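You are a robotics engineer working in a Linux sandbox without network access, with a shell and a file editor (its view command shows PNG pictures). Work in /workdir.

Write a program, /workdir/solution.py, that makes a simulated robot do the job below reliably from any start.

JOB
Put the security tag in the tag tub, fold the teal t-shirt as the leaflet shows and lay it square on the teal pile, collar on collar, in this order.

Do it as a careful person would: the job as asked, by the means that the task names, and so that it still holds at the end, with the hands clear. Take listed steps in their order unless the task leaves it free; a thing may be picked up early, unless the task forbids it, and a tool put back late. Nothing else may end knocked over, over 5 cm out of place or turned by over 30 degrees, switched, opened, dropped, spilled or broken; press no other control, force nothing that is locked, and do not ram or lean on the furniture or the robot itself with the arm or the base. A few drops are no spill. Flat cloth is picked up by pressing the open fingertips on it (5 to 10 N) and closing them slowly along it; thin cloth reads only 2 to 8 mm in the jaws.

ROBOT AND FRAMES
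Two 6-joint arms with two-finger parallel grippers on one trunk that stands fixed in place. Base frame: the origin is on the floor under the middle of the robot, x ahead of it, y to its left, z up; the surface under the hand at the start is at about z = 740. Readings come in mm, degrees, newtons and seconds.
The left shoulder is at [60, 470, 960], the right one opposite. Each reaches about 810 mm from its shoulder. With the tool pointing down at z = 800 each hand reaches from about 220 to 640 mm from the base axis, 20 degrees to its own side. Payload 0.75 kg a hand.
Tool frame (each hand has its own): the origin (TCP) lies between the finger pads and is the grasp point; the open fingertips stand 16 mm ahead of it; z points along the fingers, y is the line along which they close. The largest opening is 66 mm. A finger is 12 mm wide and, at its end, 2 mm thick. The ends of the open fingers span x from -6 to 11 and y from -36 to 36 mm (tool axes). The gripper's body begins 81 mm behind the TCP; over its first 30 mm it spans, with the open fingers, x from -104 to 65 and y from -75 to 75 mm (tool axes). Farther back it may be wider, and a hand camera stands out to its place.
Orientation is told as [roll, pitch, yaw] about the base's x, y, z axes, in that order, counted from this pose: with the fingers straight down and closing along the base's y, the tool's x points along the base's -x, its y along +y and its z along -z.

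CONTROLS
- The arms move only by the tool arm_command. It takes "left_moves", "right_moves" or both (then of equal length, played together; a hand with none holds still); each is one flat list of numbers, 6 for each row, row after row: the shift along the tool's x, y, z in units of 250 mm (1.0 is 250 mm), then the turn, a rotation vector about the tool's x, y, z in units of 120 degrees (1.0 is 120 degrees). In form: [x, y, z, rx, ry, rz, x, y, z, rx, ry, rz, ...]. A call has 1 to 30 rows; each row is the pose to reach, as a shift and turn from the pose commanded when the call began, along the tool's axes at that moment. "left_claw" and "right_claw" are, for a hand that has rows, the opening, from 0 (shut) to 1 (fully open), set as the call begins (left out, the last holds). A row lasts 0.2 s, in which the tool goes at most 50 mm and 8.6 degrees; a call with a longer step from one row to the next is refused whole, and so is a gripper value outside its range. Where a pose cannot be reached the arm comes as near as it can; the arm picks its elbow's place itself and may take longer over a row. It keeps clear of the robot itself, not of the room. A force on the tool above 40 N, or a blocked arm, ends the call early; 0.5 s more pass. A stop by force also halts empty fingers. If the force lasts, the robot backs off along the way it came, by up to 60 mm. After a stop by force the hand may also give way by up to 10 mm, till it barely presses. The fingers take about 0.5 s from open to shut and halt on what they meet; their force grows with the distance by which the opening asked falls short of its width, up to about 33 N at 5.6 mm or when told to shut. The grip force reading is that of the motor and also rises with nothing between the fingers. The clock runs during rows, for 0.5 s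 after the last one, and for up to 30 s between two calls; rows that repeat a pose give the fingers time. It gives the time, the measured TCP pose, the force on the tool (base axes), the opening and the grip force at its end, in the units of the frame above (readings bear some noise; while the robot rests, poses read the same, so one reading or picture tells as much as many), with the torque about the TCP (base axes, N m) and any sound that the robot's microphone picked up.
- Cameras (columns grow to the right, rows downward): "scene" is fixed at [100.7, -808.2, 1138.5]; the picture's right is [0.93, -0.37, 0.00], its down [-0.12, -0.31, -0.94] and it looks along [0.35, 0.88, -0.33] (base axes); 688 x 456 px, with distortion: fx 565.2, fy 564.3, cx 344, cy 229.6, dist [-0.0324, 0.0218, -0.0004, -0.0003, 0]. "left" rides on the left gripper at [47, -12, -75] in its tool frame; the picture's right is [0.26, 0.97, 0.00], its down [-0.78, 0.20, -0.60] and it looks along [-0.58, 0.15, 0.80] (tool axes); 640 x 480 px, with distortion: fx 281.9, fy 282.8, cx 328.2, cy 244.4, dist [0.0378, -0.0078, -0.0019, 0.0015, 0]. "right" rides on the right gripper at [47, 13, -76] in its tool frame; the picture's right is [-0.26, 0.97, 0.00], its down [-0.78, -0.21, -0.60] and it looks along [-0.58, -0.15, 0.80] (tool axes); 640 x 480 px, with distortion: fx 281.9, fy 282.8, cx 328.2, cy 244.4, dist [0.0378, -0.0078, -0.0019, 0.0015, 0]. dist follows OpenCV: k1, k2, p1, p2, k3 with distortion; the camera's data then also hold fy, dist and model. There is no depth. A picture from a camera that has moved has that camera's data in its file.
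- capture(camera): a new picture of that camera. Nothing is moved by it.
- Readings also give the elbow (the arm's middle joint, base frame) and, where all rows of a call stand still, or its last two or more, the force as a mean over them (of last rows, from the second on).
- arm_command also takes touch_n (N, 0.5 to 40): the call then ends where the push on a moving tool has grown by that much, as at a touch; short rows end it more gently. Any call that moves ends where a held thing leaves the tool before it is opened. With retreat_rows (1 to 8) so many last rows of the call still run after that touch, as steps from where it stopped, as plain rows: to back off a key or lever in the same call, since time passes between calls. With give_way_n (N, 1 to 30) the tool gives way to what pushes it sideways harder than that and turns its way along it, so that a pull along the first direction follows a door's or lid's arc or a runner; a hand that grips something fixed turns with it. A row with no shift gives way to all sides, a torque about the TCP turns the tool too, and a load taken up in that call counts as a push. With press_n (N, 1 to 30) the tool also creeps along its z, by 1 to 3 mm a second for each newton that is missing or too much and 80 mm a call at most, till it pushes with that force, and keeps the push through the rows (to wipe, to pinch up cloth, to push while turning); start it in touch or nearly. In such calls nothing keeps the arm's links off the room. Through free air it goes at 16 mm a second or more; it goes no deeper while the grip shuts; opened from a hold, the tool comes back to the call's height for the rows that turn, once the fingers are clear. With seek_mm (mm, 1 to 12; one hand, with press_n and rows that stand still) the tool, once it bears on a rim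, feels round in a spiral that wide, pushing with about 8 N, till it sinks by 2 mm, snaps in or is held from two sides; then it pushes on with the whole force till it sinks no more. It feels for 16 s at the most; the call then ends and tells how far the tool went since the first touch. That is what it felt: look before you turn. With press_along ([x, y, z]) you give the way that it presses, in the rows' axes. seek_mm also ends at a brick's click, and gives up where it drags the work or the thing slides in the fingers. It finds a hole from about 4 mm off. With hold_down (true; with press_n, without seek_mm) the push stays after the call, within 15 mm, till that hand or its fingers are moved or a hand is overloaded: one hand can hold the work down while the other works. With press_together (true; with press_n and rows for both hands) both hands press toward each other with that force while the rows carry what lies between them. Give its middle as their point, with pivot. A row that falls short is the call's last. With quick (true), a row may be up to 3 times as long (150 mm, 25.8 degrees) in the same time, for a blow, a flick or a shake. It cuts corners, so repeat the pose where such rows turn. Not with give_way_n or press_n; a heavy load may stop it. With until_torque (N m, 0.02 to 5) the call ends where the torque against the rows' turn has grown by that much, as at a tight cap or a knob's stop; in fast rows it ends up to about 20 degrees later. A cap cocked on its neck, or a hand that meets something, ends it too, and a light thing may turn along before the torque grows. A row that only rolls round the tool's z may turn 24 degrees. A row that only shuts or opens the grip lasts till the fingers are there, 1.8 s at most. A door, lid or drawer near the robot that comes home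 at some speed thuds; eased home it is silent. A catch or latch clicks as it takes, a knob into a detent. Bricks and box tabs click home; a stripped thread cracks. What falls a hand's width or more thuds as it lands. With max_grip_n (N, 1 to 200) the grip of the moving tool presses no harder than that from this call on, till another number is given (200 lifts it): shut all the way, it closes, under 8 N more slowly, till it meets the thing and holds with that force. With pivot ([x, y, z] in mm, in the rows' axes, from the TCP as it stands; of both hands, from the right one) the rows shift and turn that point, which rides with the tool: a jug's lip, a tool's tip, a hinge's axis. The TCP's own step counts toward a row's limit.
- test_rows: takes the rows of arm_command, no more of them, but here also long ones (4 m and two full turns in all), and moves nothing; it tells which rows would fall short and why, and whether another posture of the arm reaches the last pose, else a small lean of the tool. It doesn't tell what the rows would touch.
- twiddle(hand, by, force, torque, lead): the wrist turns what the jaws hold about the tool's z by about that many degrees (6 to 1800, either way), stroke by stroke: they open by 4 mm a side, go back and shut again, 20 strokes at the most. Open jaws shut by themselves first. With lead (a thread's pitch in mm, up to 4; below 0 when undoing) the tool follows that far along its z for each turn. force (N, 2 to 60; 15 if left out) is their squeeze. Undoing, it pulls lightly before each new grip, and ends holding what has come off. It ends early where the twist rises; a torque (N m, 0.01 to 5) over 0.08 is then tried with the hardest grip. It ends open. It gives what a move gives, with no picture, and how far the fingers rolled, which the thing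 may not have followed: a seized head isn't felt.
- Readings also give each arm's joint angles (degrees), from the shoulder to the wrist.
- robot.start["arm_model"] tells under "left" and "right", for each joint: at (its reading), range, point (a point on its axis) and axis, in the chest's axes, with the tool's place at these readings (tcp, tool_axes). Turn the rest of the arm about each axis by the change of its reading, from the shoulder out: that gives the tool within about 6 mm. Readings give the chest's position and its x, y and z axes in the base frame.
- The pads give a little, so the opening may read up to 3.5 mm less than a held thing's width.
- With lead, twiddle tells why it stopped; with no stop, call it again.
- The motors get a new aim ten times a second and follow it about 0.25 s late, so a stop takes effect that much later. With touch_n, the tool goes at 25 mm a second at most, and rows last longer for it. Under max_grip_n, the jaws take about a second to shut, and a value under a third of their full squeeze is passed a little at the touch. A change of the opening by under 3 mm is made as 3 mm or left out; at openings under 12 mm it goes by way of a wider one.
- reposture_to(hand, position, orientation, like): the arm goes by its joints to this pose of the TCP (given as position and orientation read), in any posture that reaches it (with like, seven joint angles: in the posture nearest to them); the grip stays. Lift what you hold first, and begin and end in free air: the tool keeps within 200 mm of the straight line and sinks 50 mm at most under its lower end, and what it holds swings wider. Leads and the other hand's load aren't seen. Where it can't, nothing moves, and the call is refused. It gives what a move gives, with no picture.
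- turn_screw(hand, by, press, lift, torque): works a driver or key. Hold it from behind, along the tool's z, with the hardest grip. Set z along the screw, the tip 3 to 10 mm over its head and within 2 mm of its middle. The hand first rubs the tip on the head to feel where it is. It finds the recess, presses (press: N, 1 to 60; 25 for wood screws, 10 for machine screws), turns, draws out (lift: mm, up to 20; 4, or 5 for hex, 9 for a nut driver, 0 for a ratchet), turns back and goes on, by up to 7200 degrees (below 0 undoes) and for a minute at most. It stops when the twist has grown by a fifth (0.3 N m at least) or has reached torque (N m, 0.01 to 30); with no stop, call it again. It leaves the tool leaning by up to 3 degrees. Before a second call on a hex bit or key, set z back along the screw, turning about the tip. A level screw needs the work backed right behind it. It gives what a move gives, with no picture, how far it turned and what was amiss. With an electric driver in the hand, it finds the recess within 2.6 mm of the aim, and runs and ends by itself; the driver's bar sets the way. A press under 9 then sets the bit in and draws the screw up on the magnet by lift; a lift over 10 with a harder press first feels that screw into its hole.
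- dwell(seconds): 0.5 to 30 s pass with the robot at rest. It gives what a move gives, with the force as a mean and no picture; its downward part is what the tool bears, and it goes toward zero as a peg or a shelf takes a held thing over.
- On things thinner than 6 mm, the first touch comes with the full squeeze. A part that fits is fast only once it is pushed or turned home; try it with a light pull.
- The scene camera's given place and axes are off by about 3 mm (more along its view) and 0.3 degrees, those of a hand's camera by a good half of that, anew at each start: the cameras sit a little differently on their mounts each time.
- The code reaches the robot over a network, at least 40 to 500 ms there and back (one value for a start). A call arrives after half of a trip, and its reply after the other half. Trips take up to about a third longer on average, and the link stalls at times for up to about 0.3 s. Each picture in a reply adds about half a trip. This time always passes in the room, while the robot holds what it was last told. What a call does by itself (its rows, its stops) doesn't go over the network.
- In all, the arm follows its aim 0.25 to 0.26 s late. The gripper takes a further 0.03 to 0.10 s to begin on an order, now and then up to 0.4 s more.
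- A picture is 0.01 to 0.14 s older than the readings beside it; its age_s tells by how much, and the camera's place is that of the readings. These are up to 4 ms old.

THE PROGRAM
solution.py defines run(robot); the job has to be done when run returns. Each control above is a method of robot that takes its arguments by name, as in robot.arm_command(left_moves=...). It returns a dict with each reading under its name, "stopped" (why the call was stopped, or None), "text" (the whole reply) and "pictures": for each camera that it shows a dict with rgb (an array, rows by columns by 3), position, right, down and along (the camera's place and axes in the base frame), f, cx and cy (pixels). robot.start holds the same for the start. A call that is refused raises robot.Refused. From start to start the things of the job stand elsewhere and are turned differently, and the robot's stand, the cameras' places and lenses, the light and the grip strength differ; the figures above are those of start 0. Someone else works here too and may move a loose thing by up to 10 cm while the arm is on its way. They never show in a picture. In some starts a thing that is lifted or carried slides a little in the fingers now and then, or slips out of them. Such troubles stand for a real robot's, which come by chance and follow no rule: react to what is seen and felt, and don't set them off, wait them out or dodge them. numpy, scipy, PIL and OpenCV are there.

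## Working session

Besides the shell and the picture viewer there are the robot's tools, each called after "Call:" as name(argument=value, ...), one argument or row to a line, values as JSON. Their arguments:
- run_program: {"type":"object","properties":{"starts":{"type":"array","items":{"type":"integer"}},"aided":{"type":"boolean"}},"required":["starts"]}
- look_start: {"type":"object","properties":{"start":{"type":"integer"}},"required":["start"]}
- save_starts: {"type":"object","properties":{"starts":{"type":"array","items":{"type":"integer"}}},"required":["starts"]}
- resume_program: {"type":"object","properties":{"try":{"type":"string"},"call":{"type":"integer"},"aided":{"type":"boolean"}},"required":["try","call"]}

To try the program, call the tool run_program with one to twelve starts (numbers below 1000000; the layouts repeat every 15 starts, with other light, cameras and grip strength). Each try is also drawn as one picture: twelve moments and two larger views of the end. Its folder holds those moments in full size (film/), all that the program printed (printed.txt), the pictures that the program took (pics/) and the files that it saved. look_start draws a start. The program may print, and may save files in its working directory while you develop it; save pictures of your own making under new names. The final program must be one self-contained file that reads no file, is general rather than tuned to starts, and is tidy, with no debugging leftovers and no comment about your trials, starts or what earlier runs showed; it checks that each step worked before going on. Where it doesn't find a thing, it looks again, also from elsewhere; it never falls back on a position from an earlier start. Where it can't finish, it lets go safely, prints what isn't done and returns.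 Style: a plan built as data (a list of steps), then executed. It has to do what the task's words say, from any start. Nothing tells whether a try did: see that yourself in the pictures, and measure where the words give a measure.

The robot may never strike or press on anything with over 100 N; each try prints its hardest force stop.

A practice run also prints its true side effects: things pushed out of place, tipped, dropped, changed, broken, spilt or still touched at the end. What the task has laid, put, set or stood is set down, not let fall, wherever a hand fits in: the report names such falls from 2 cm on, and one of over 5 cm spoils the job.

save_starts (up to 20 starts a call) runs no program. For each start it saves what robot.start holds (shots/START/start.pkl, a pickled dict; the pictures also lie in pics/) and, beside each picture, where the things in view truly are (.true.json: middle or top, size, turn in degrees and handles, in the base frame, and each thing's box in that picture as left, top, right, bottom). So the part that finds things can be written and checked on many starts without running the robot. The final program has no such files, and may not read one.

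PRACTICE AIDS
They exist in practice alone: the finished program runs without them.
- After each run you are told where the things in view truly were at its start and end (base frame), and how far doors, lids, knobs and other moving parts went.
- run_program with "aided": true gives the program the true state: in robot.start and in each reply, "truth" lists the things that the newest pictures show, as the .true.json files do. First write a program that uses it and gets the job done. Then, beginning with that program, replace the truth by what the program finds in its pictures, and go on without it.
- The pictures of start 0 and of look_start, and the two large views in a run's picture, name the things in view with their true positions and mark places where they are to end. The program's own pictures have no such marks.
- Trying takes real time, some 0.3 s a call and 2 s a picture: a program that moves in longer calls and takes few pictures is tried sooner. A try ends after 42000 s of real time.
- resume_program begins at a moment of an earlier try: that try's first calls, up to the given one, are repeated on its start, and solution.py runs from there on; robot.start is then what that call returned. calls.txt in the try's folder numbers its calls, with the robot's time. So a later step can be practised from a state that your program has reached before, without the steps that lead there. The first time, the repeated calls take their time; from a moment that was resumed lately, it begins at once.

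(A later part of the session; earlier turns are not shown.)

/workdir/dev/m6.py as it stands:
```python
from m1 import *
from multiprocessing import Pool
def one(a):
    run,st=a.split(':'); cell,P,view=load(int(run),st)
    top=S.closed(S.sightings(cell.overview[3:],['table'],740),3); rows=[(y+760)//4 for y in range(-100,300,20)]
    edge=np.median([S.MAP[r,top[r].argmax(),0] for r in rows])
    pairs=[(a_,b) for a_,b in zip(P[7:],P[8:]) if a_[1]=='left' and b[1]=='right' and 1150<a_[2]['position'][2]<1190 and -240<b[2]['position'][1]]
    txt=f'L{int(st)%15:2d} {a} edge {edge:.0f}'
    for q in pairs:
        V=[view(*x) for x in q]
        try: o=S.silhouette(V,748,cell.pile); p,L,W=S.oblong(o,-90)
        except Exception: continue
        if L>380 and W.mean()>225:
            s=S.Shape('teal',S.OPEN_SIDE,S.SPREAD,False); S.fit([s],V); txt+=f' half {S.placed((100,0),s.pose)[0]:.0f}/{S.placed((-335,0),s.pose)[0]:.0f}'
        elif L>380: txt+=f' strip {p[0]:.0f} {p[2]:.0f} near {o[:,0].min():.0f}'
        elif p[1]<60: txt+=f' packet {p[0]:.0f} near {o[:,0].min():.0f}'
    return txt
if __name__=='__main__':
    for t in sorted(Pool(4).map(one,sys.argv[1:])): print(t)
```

Call:
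run_program(
  starts=[705,707,712,720,722,727,711,714,718,717,708,719],
)

```text
start 705: the program ran to its end; ended at 336 s after 154 calls; force stops 0; side effects: none; picture: runs/075_start705/film.png
truly, at the start (base frame, mm): security tag middle [411.0, 321.0, 751.0], turned -129.0 degrees; tag tub top [371.0, -289.0, 744.0], turned -61.0 degrees; teal t-shirt middle [501.0, 142.0, 744.0], its own corners (two of the hem, then the upper outer ends) [[294.0, 305.0, 745.0], [593.0, 162.0, 747.0], [618.0, -115.0, 743.0], [543.0, 382.0, 741.0]], the middle of its top edge [666.0, 147.0, 742.0], 75% lying open; tag tub middle [371.0, -289.0, 760.0], turned -61.0 degrees; folded teal t-shirt middle [610.0, -310.0, 792.0], turned -62.0 degrees; folded teal t-shirt middle [612.0, -308.0, 771.0], turned -61.0 degrees
truly, at the end (base frame, mm): security tag middle [372.0, -290.0, 755.0], turned 164.0 degrees; tag tub top [371.0, -289.0, 744.0], turned -61.0 degrees; teal t-shirt middle [609.0, -304.0, 816.0], its own corners (two of the hem, then the upper outer ends) [[665.0, -239.0, 814.0], [698.0, -299.0, 813.0], [691.0, -311.0, 812.0], [649.0, -309.0, 824.0]], the middle of its top edge [699.0, -245.0, 804.0], 28% lying open; tag tub middle [371.0, -289.0, 760.0], turned -61.0 degrees; folded teal t-shirt middle [612.0, -301.0, 792.0], turned -63.0 degrees; folded teal t-shirt middle [616.0, -302.0, 771.0], turned -63.0 degrees; folded teal t-shirt middle [614.0, -304.0, 750.0], turned -64.0 degrees
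Done.

start 707: the program ran to its end; ended at 310 s after 158 calls; force stops 0; side effects: none; picture: runs/075_start707/film.png
truly, at the start (base frame, mm): security tag middle [474.0, 412.0, 751.0], turned 11.0 degrees; tag tub top [327.0, -330.0, 744.0], turned -95.0 degrees; teal t-shirt middle [499.0, 60.0, 744.0], its own corners (two of the hem, then the upper outer ends) [[304.0, 239.0, 746.0], [592.0, 73.0, 747.0], [595.0, -205.0, 742.0], [559.0, 297.0, 741.0]], the middle of its top edge [664.0, 52.0, 742.0], 75% lying open; tag tub middle [327.0, -330.0, 760.0], turned -95.0 degrees
truly, at the end (base frame, mm): security tag middle [325.0, -337.0, 755.0], turned 38.0 degrees; tag tub top [327.0, -330.0, 744.0], turned -95.0 degrees; teal t-shirt middle [508.0, -422.0, 814.0], its own corners (two of the hem, then the upper outer ends) [[576.0, -390.0, 811.0], [567.0, -471.0, 813.0], [564.0, -503.0, 814.0], [574.0, -448.0, 822.0]], the middle of its top edge [627.0, -417.0, 802.0], 30% lying open; folded teal t-shirt middle [512.0, -419.0, 792.0], turned -91.0 degrees; folded teal t-shirt middle [518.0, -419.0, 771.0], turned -89.0 degrees; folded teal t-shirt middle [513.0, -420.0, 750.0], turned -91.0 degrees; tag tub middle [327.0, -330.0, 760.0], turned -95.0 degrees
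Done.

start 712: the program ran to its end; ended at 298 s after 158 calls; force stops 0; side effects: none; picture: runs/075_start712/film.png
truly, at the start (base frame, mm): security tag middle [335.0, 352.0, 751.0], turned 105.0 degrees; tag tub top [326.0, -330.0, 744.0], turned -89.0 degrees; teal t-shirt middle [489.0, 132.0, 744.0], its own corners (two of the hem, then the upper outer ends) [[277.0, 289.0, 746.0], [581.0, 155.0, 747.0], [613.0, -121.0, 742.0], [524.0, 374.0, 741.0]], the middle of its top edge [654.0, 142.0, 742.0], 75% lying open; tag tub middle [326.0, -330.0, 760.0], turned -89.0 degrees
truly, at the end (base frame, mm): security tag middle [328.0, -333.0, 755.0], turned 138.0 degrees; tag tub top [326.0, -330.0, 744.0], turned -89.0 degrees; teal t-shirt middle [544.0, -317.0, 816.0], its own corners (two of the hem, then the upper outer ends) [[608.0, -302.0, 812.0], [588.0, -393.0, 815.0], [598.0, -432.0, 803.0], [554.0, -355.0, 813.0]], the middle of its top edge [659.0, -334.0, 804.0], 30% lying open; folded teal t-shirt middle [554.0, -315.0, 792.0], turned -106.0 degrees; tag tub middle [326.0, -330.0, 760.0], turned -89.0 degrees; folded teal t-shirt middle [561.0, -318.0, 771.0], turned -106.0 degrees; folded teal t-shirt middle [558.0, -313.0, 750.0], turned -106.0 degrees
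Done.

start 720: the program ran to its end; ended at 312 s after 157 calls; force stops 0; side effects: none; picture: runs/075_start720/film.png
truly, at the start (base frame, mm): security tag middle [411.0, 321.0, 751.0], turned -129.0 degrees; tag tub top [371.0, -289.0, 744.0], turned -61.0 degrees; teal t-shirt middle [501.0, 142.0, 744.0], its own corners (two of the hem, then the upper outer ends) [[294.0, 305.0, 745.0], [593.0, 162.0, 747.0], [618.0, -115.0, 743.0], [543.0, 382.0, 741.0]], the middle of its top edge [666.0, 147.0, 742.0], 75% lying open; tag tub middle [371.0, -289.0, 760.0], turned -61.0 degrees; folded teal t-shirt middle [610.0, -310.0, 792.0], turned -62.0 degrees; folded teal t-shirt middle [612.0, -308.0, 771.0], turned -61.0 degrees; folded teal t-shirt middle [611.0, -316.0, 750.0], turned -64.0 degrees
truly, at the end (base frame, mm): security tag middle [373.0, -290.0, 755.0], turned 168.0 degrees; tag tub top [371.0, -289.0, 744.0], turned -61.0 degrees; teal t-shirt middle [604.0, -315.0, 815.0], its own corners (two of the hem, then the upper outer ends) [[649.0, -250.0, 810.0], [682.0, -340.0, 812.0], [684.0, -361.0, 817.0], [647.0, -321.0, 825.0]], the middle of its top edge [708.0, -257.0, 801.0], 31% lying open; tag tub middle [371.0, -289.0, 760.0], turned -61.0 degrees; folded teal t-shirt middle [607.0, -315.0, 792.0], turned -65.0 degrees; folded teal t-shirt middle [610.0, -317.0, 771.0], turned -64.0 degrees; folded teal t-shirt middle [608.0, -318.0, 750.0], turned -66.0 degrees
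Done.

start 722: the program ran to its end; ended at 354 s after 159 calls; force stops 0; side effects: none; picture: runs/075_start722/film.png
truly, at the start (base frame, mm): security tag middle [474.0, 412.0, 751.0], turned 11.0 degrees; tag tub top [327.0, -330.0, 744.0], turned -95.0 degrees; teal t-shirt middle [499.0, 60.0, 744.0], its own corners (two of the hem, then the upper outer ends) [[305.0, 239.0, 746.0], [592.0, 73.0, 747.0], [595.0, -205.0, 742.0], [559.0, 296.0, 741.0]], the middle of its top edge [664.0, 52.0, 742.0], 75% lying open; tag tub middle [327.0, -330.0, 760.0], turned -95.0 degrees; folded teal t-shirt middle [515.0, -421.0, 792.0], turned -88.0 degrees; folded teal t-shirt middle [522.0, -413.0, 771.0], turned -87.0 degrees; folded teal t-shirt middle [517.0, -422.0, 750.0], turned -89.0 degrees
truly, at the end (base frame, mm): security tag middle [324.0, -332.0, 755.0], turned 41.0 degrees; tag tub top [327.0, -330.0, 744.0], turned -95.0 degrees; teal t-shirt middle [507.0, -427.0, 815.0], its own corners (two of the hem, then the upper outer ends) [[577.0, -394.0, 812.0], [574.0, -460.0, 808.0], [571.0, -512.0, 812.0], [555.0, -458.0, 827.0]], the middle of its top edge [625.0, -427.0, 800.0], 29% lying open; folded teal t-shirt middle [508.0, -421.0, 792.0], turned -91.0 degrees; folded teal t-shirt middle [515.0, -422.0, 771.0], turned -90.0 degrees; folded teal t-shirt middle [513.0, -423.0, 750.0], turned -91.0 degrees; tag tub middle [327.0, -330.0, 760.0], turned -95.0 degrees
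Done.

start 727: the program ran to its end; ended at 282 s after 155 calls; force stops 0; side effects: none; picture: runs/075_start727/film.png
truly, at the start (base frame, mm): security tag middle [335.0, 352.0, 751.0], turned 105.0 degrees; tag tub top [326.0, -330.0, 744.0], turned -89.0 degrees; teal t-shirt middle [489.0, 132.0, 744.0], its own corners (two of the hem, then the upper outer ends) [[277.0, 289.0, 746.0], [581.0, 155.0, 747.0], [613.0, -121.0, 742.0], [524.0, 374.0, 741.0]], the middle of its top edge [654.0, 142.0, 742.0], 75% lying open; tag tub middle [326.0, -330.0, 760.0], turned -89.0 degrees
truly, at the end (base frame, mm): security tag middle [327.0, -335.0, 755.0], turned 143.0 degrees; tag tub top [326.0, -330.0, 744.0], turned -89.0 degrees; teal t-shirt middle [554.0, -316.0, 816.0], its own corners (two of the hem, then the upper outer ends) [[627.0, -315.0, 809.0], [609.0, -383.0, 809.0], [568.0, -415.0, 816.0], [584.0, -342.0, 826.0]], the middle of its top edge [669.0, -341.0, 803.0], 30% lying open; folded teal t-shirt middle [560.0, -314.0, 792.0], turned -105.0 degrees; tag tub middle [326.0, -330.0, 760.0], turned -89.0 degrees; folded teal t-shirt middle [565.0, -318.0, 771.0], turned -105.0 degrees; folded teal t-shirt middle [562.0, -314.0, 750.0], turned -102.0 degrees
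Done.

start 711: the program ran to its end; ended at 311 s after 159 calls; force stops 0; side effects: none; picture: runs/075_start711/film.png
truly, at the start (base frame, mm): security tag middle [329.0, 346.0, 751.0], turned -101.0 degrees; tag tub top [282.0, -323.0, 744.0], turned -103.0 degrees; teal t-shirt middle [478.0, 105.0, 744.0], its own corners (two of the hem, then the upper outer ends) [[244.0, 227.0, 746.0], [564.0, 141.0, 747.0], [640.0, -126.0, 743.0], [474.0, 349.0, 741.0]], the middle of its top edge [639.0, 140.0, 742.0], 75% lying open; tag tub middle [282.0, -323.0, 760.0], turned -103.0 degrees; folded teal t-shirt middle [491.0, -322.0, 792.0], turned -93.0 degrees; folded teal t-shirt middle [497.0, -319.0, 771.0], turned -92.0 degrees; folded teal t-shirt middle [491.0, -327.0, 750.0], turned -94.0 degrees
truly, at the end (base frame, mm): security tag middle [276.0, -325.0, 755.0], turned 32.0 degrees; tag tub top [282.0, -323.0, 744.0], turned -103.0 degrees; teal t-shirt middle [483.0, -328.0, 816.0], its own corners (two of the hem, then the upper outer ends) [[553.0, -310.0, 810.0], [549.0, -381.0, 817.0], [535.0, -387.0, 813.0], [532.0, -364.0, 829.0]], the middle of its top edge [595.0, -336.0, 804.0], 28% lying open; folded teal t-shirt middle [486.0, -325.0, 792.0], turned -96.0 degrees; folded teal t-shirt middle [491.0, -327.0, 771.0], turned -94.0 degrees; folded teal t-shirt middle [488.0, -328.0, 750.0], turned -95.0 degrees; tag tub middle [282.0, -323.0, 760.0], turned -103.0 degrees
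Done.

start 714: the program ran to its end; ended at 332 s after 154 calls; force stops 0; side effects: none; picture: runs/075_start714/film.png
truly, at the start (base frame, mm): security tag middle [346.0, 301.0, 751.0], turned -79.0 degrees; tag tub top [260.0, -351.0, 744.0], turned -85.0 degrees; teal t-shirt middle [431.0, 35.0, 744.0], its own corners (two of the hem, then the upper outer ends) [[229.0, 204.0, 746.0], [524.0, 52.0, 747.0], [540.0, -226.0, 743.0], [481.0, 274.0, 741.0]], the middle of its top edge [597.0, 34.0, 742.0], 75% lying open; tag tub middle [260.0, -351.0, 760.0], turned -85.0 degrees; folded teal t-shirt middle [468.0, -371.0, 792.0], turned -71.0 degrees; folded teal t-shirt middle [472.0, -365.0, 771.0], turned -70.0 degrees; folded teal t-shirt middle [469.0, -371.0, 750.0], turned -73.0 degrees
truly, at the end (base frame, mm): security tag middle [255.0, -348.0, 755.0], turned -43.0 degrees; tag tub top [260.0, -351.0, 744.0], turned -85.0 degrees; teal t-shirt middle [471.0, -378.0, 815.0], its own corners (two of the hem, then the upper outer ends) [[529.0, -335.0, 810.0], [559.0, -423.0, 809.0], [549.0, -422.0, 812.0], [526.0, -399.0, 828.0]], the middle of its top edge [581.0, -344.0, 804.0], 29% lying open; folded teal t-shirt middle [481.0, -368.0, 792.0], turned -75.0 degrees; folded teal t-shirt middle [484.0, -363.0, 771.0], turned -73.0 degrees; folded teal t-shirt middle [481.0, -364.0, 750.0], turned -74.0 degrees; tag tub middle [260.0, -351.0, 760.0], turned -85.0 degrees; folding leaflet middle [708.0, 44.0, 873.0], turned -89.0 degrees
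Done.

start 718: the program ran to its end; ended at 272 s after 160 calls; force stops 0; side effects: none; picture: runs/075_start718/film.png
truly, at the start (base frame, mm): security tag middle [369.0, 287.0, 751.0], turned -70.0 degrees; teal t-shirt middle [419.0, 25.0, 744.0], its own corners (two of the hem, then the upper outer ends) [[209.0, 185.0, 746.0], [510.0, 47.0, 747.0], [539.0, -230.0, 743.0], [457.0, 266.0, 741.0]], the middle of its top edge [584.0, 33.0, 742.0], 76% lying open; folded teal t-shirt middle [460.0, -386.0, 792.0], turned -95.0 degrees; folded teal t-shirt middle [465.0, -384.0, 771.0], turned -94.0 degrees; folded teal t-shirt middle [459.0, -392.0, 750.0], turned -97.0 degrees; tag tub middle [227.0, -449.0, 760.0], turned -94.0 degrees
truly, at the end (base frame, mm): teal t-shirt middle [455.0, -394.0, 816.0], its own corners (two of the hem, then the upper outer ends) [[511.0, -378.0, 811.0], [514.0, -434.0, 810.0], [478.0, -477.0, 811.0], [511.0, -442.0, 828.0]], the middle of its top edge [568.0, -426.0, 804.0], 27% lying open; folded teal t-shirt middle [464.0, -387.0, 792.0], turned -98.0 degrees; folded teal t-shirt middle [469.0, -392.0, 771.0], turned -97.0 degrees; folded teal t-shirt middle [467.0, -393.0, 750.0], turned -98.0 degrees; tag tub middle [227.0, -449.0, 760.0], turned -94.0 degrees
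Done.

start 717: the program ran to its end; ended at 332 s after 160 calls; force stops 0; side effects: none; picture: runs/075_start717/film.png
truly, at the start (base frame, mm): security tag middle [410.0, 323.0, 751.0], turned 26.0 degrees; tag tub top [264.0, -344.0, 744.0], turned -95.0 degrees; teal t-shirt middle [431.0, 1.0, 744.0], its own corners (two of the hem, then the upper outer ends) [[221.0, 162.0, 745.0], [522.0, 23.0, 747.0], [551.0, -254.0, 743.0], [469.0, 242.0, 741.0]], the middle of its top edge [596.0, 8.0, 742.0], 75% lying open; tag tub middle [264.0, -344.0, 760.0], turned -95.0 degrees
truly, at the end (base frame, mm): security tag middle [259.0, -346.0, 755.0], turned 41.0 degrees; tag tub top [264.0, -344.0, 744.0], turned -95.0 degrees; teal t-shirt middle [478.0, -483.0, 815.0], its own corners (two of the hem, then the upper outer ends) [[537.0, -454.0, 817.0], [562.0, -528.0, 807.0], [519.0, -507.0, 808.0], [563.0, -491.0, 816.0]], the middle of its top edge [594.0, -464.0, 804.0], 29% lying open; folded teal t-shirt middle [486.0, -479.0, 792.0], turned -76.0 degrees; folded teal t-shirt middle [491.0, -475.0, 771.0], turned -75.0 degrees; folded teal t-shirt middle [489.0, -475.0, 750.0], turned -77.0 degrees
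Done.

start 708: the program ran to its end; ended at 344 s after 159 calls; force stops 0; side effects: none; picture: runs/075_start708/film.png
truly, at the start (base frame, mm): security tag middle [327.0, 425.0, 751.0], turned 36.0 degrees; tag tub top [269.0, -329.0, 744.0], turned -92.0 degrees; teal t-shirt middle [442.0, 114.0, 744.0], its own corners (two of the hem, then the upper outer ends) [[229.0, 269.0, 746.0], [533.0, 138.0, 747.0], [569.0, -137.0, 743.0], [474.0, 356.0, 741.0]], the middle of its top edge [607.0, 126.0, 742.0], 75% lying open; tag tub middle [269.0, -329.0, 760.0], turned -92.0 degrees; folded teal t-shirt middle [500.0, -337.0, 792.0], turned -68.0 degrees; folded teal t-shirt middle [503.0, -334.0, 771.0], turned -67.0 degrees; folded teal t-shirt middle [501.0, -340.0, 750.0], turned -69.0 degrees
truly, at the end (base frame, mm): security tag middle [264.0, -328.0, 755.0], turned 43.0 degrees; tag tub top [269.0, -329.0, 744.0], turned -92.0 degrees; teal t-shirt middle [494.0, -341.0, 816.0], its own corners (two of the hem, then the upper outer ends) [[538.0, -278.0, 814.0], [570.0, -384.0, 804.0], [571.0, -419.0, 805.0], [552.0, -325.0, 806.0]], the middle of its top edge [607.0, -301.0, 804.0], 31% lying open; folded teal t-shirt middle [499.0, -337.0, 792.0], turned -69.0 degrees; folded teal t-shirt middle [502.0, -335.0, 771.0], turned -68.0 degrees; folded teal t-shirt middle [499.0, -335.0, 750.0], turned -70.0 degrees; tag tub middle [269.0, -329.0, 760.0], turned -92.0 degrees
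Done.

start 719: the program ran to its end; ended at 332 s after 147 calls; force stops 0; side effects: none; picture: runs/075_start719/film.png
truly, at the start (base frame, mm): security tag middle [354.0, 405.0, 751.0], turned -120.0 degrees; tag tub top [256.0, -289.0, 744.0], turned -67.0 degrees; teal t-shirt middle [443.0, 178.0, 744.0], its own corners (two of the hem, then the upper outer ends) [[223.0, 324.0, 746.0], [533.0, 205.0, 747.0], [580.0, -69.0, 743.0], [465.0, 421.0, 741.0]], the middle of its top edge [608.0, 196.0, 742.0], 75% lying open; tag tub middle [256.0, -289.0, 760.0], turned -67.0 degrees; folding leaflet middle [742.0, 158.0, 873.0], turned -97.0 degrees; folded teal t-shirt middle [476.0, -328.0, 792.0], turned -97.0 degrees; folded teal t-shirt middle [482.0, -329.0, 771.0], turned -96.0 degrees; folded teal t-shirt middle [475.0, -337.0, 750.0], turned -99.0 degrees
truly, at the end (base frame, mm): security tag middle [248.0, -289.0, 755.0], turned -24.0 degrees; tag tub top [256.0, -289.0, 744.0], turned -67.0 degrees; teal t-shirt middle [471.0, -333.0, 815.0], its own corners (two of the hem, then the upper outer ends) [[540.0, -318.0, 813.0], [534.0, -377.0, 808.0], [507.0, -396.0, 811.0], [507.0, -381.0, 825.0]], the middle of its top edge [585.0, -356.0, 800.0], 28% lying open; folded teal t-shirt middle [471.0, -331.0, 792.0], turned -101.0 degrees; folded teal t-shirt middle [477.0, -336.0, 771.0], turned -99.0 degrees; folded teal t-shirt middle [474.0, -336.0, 750.0], turned -100.0 degrees; tag tub middle [256.0, -289.0, 760.0], turned -67.0 degrees; folding leaflet middle [742.0, 158.0, 873.0], turned -97.0 degrees
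Done.
```

```bash
cd /workdir/dev; S="705 707 712 720 722 727 711 714 718 717 708 719"; python3 m6.py $(for s in $S; do echo 75:$s; done) | sed 's/ packet [45].*//'; python3 m2.py 75 $S
```

```text
L 0 75:705 edge 252 half 327/346 half 327/346 strip 346 -92 near 254 packet 341 near 246
L 0 75:720 edge 252 half 329/342 half 324/369 strip 362 -97 near 258
L 2 75:707 edge 248 half 329/320 half 328/369 strip 364 -96 near 264 packet 360 near 262
L 2 75:722 edge 248 half 322/352 half 322/352 strip 348 -92 near 258 packet 330 near 238
L 3 75:708 edge 212 half 308/315 half 324/313 strip 331 -89 near 234 packet 332 near 238
L 6 75:711 edge 204 half 336/343 half 336/342 strip 353 -91 near 266 packet 344 near 250
L 7 75:712 edge 248 half 324/367 strip 361 -97 near 256
L 7 75:727 edge 248 half 327/347 half 329/345 strip 355 -96 near 254
L 9 75:714 edge 190 half 314/339 half 313/339 strip 341 -93 near 250 packet 339 near 242
L12 75:717 edge 226 strip 359 -92 near 272
L13 75:718 edge 224 strip 348 -95 near 258 packet 320 near 228
L14 75:719 edge 168 half 315/343 half 315/343 strip 344 -93 near 258 packet 327 near 234
705 pats 1 LxW [232. 192.] W back/front [177. 186.] turn -0.4 most out f/b/l/r [1. 2. 1. 2.]
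707 pats 1 LxW [238. 194.] W back/front [184. 191.] turn -1.4 most out f/b/l/r [7. 2. 2. 3.]
712 pats 1 LxW [233. 200.] W back/front [184. 193.] turn -2.3 most out f/b/l/r [-3.  6.  8.  3.]
720 pats 1 LxW [234. 197.] W back/front [188. 195.] turn -0.9 most out f/b/l/r [3. 3. 7. 1.]
722 pats 0 LxW [234. 194.] W back/front [180. 190.] turn -0.5 most out f/b/l/r [4. 1. 0. 5.]
727 pats 0 LxW [233. 200.] W back/front [184. 197.] turn -0.7 most out f/b/l/r [-1.  5.  5.  5.]
711 pats 0 LxW [226. 197.] W back/front [173. 192.] turn -2.3 most out f/b/l/r [-4.  0.  0.  8.]
714 pats 1 LxW [225. 195.] W back/front [185. 188.] turn -1.2 most out f/b/l/r [-7.  3. -1.  7.]
718 pats 0 LxW [233. 184.] W back/front [172. 180.] turn -1.4 most out f/b/l/r [ 2.  2. -5. -0.]
717 pats 0 LxW [232. 195.] W back/front [173. 190.] turn -2.2 most out f/b/l/r [0. 3. 1. 5.]
708 pats 1 LxW [240. 204.] W back/front [191. 197.] turn -1.2 most out f/b/l/r [ 7.  4.  3. 12.]
719 pats 0 LxW [235. 184.] W back/front [170. 181.] turn -1.4 most out f/b/l/r [ 6.  0. -5. -0.]
```

View /workdir/dev/z.png

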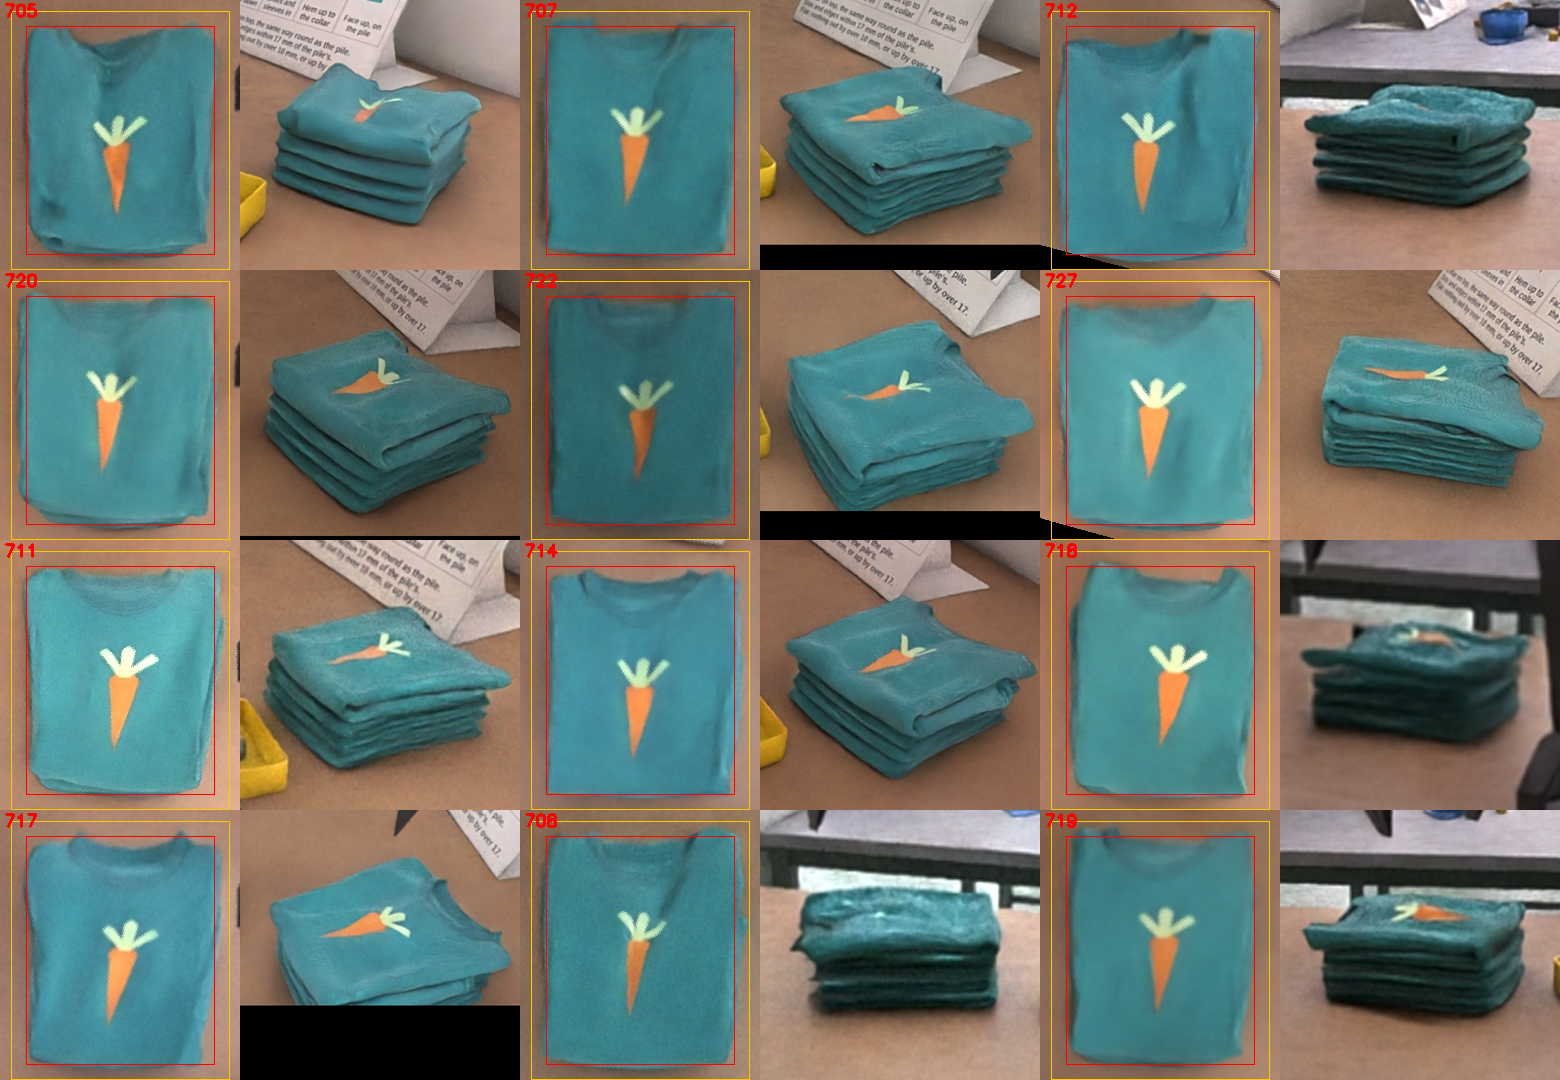

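```bash
cd /workdir; ls; cmp solution.py dev/final_075.py && echo same; wc solution.py; ls -d */ | head; ls tries 2>/dev/null | tail -20
```

```text
dev
pics
runs
shots
solution.py
start0
same
 1325  8212 64067 solution.py
dev/
pics/
runs/
shots/
start0/
```

```bash
cd /workdir; ls runs | tail -15; d=$(ls -d runs/*075*718* runs/*075*/*718* 2>/dev/null | head -1); echo $d; ls $d $d/pics | head -80; cat $d/printed.txt
```

```text
072_start600
073_start600
074_start600
075_start705
075_start707
075_start708
075_start711
075_start712
075_start714
075_start717
075_start718
075_start719
075_start720
075_start722
075_start727
runs/075_start718
runs/075_start718:
calls.txt
film
film.png
pics
printed.txt
solution.py

runs/075_start718/pics:
000_left.json
000_left.png
000_right.json
000_right.png
000_scene.json
000_scene.png
002_left.json
002_left.png
003_right.json
003_right.png
005_left.json
005_left.png
006_right.json
006_right.png
010_left.json
010_left.png
023_right.json
023_right.png
025_right.json
025_right.png
036_right.json
036_right.png
039_left.json
039_left.png
040_right.json
040_right.png
049_left.json
049_left.png
050_right.json
050_right.png
063_left.json
063_left.png
065_right.json
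065_right.png
066_scene.json
066_scene.png
068_left.json
068_left.png
069_right.json
069_right.png
070_scene.json
070_scene.png
072_left.json
072_left.png
073_right.json
073_right.png
074_scene.json
074_scene.png
076_left.json
076_left.png
077_right.json
077_right.png
078_scene.json
078_scene.png
085_left.json
085_left.png
086_right.json
086_right.png
088_left.json
088_left.png
089_right.json
089_right.png
104_left.json
104_left.png
105_right.json
105_right.png
115_right.json
115_right.png
124_left.json
124_left.png
125_right.json
Done.
```

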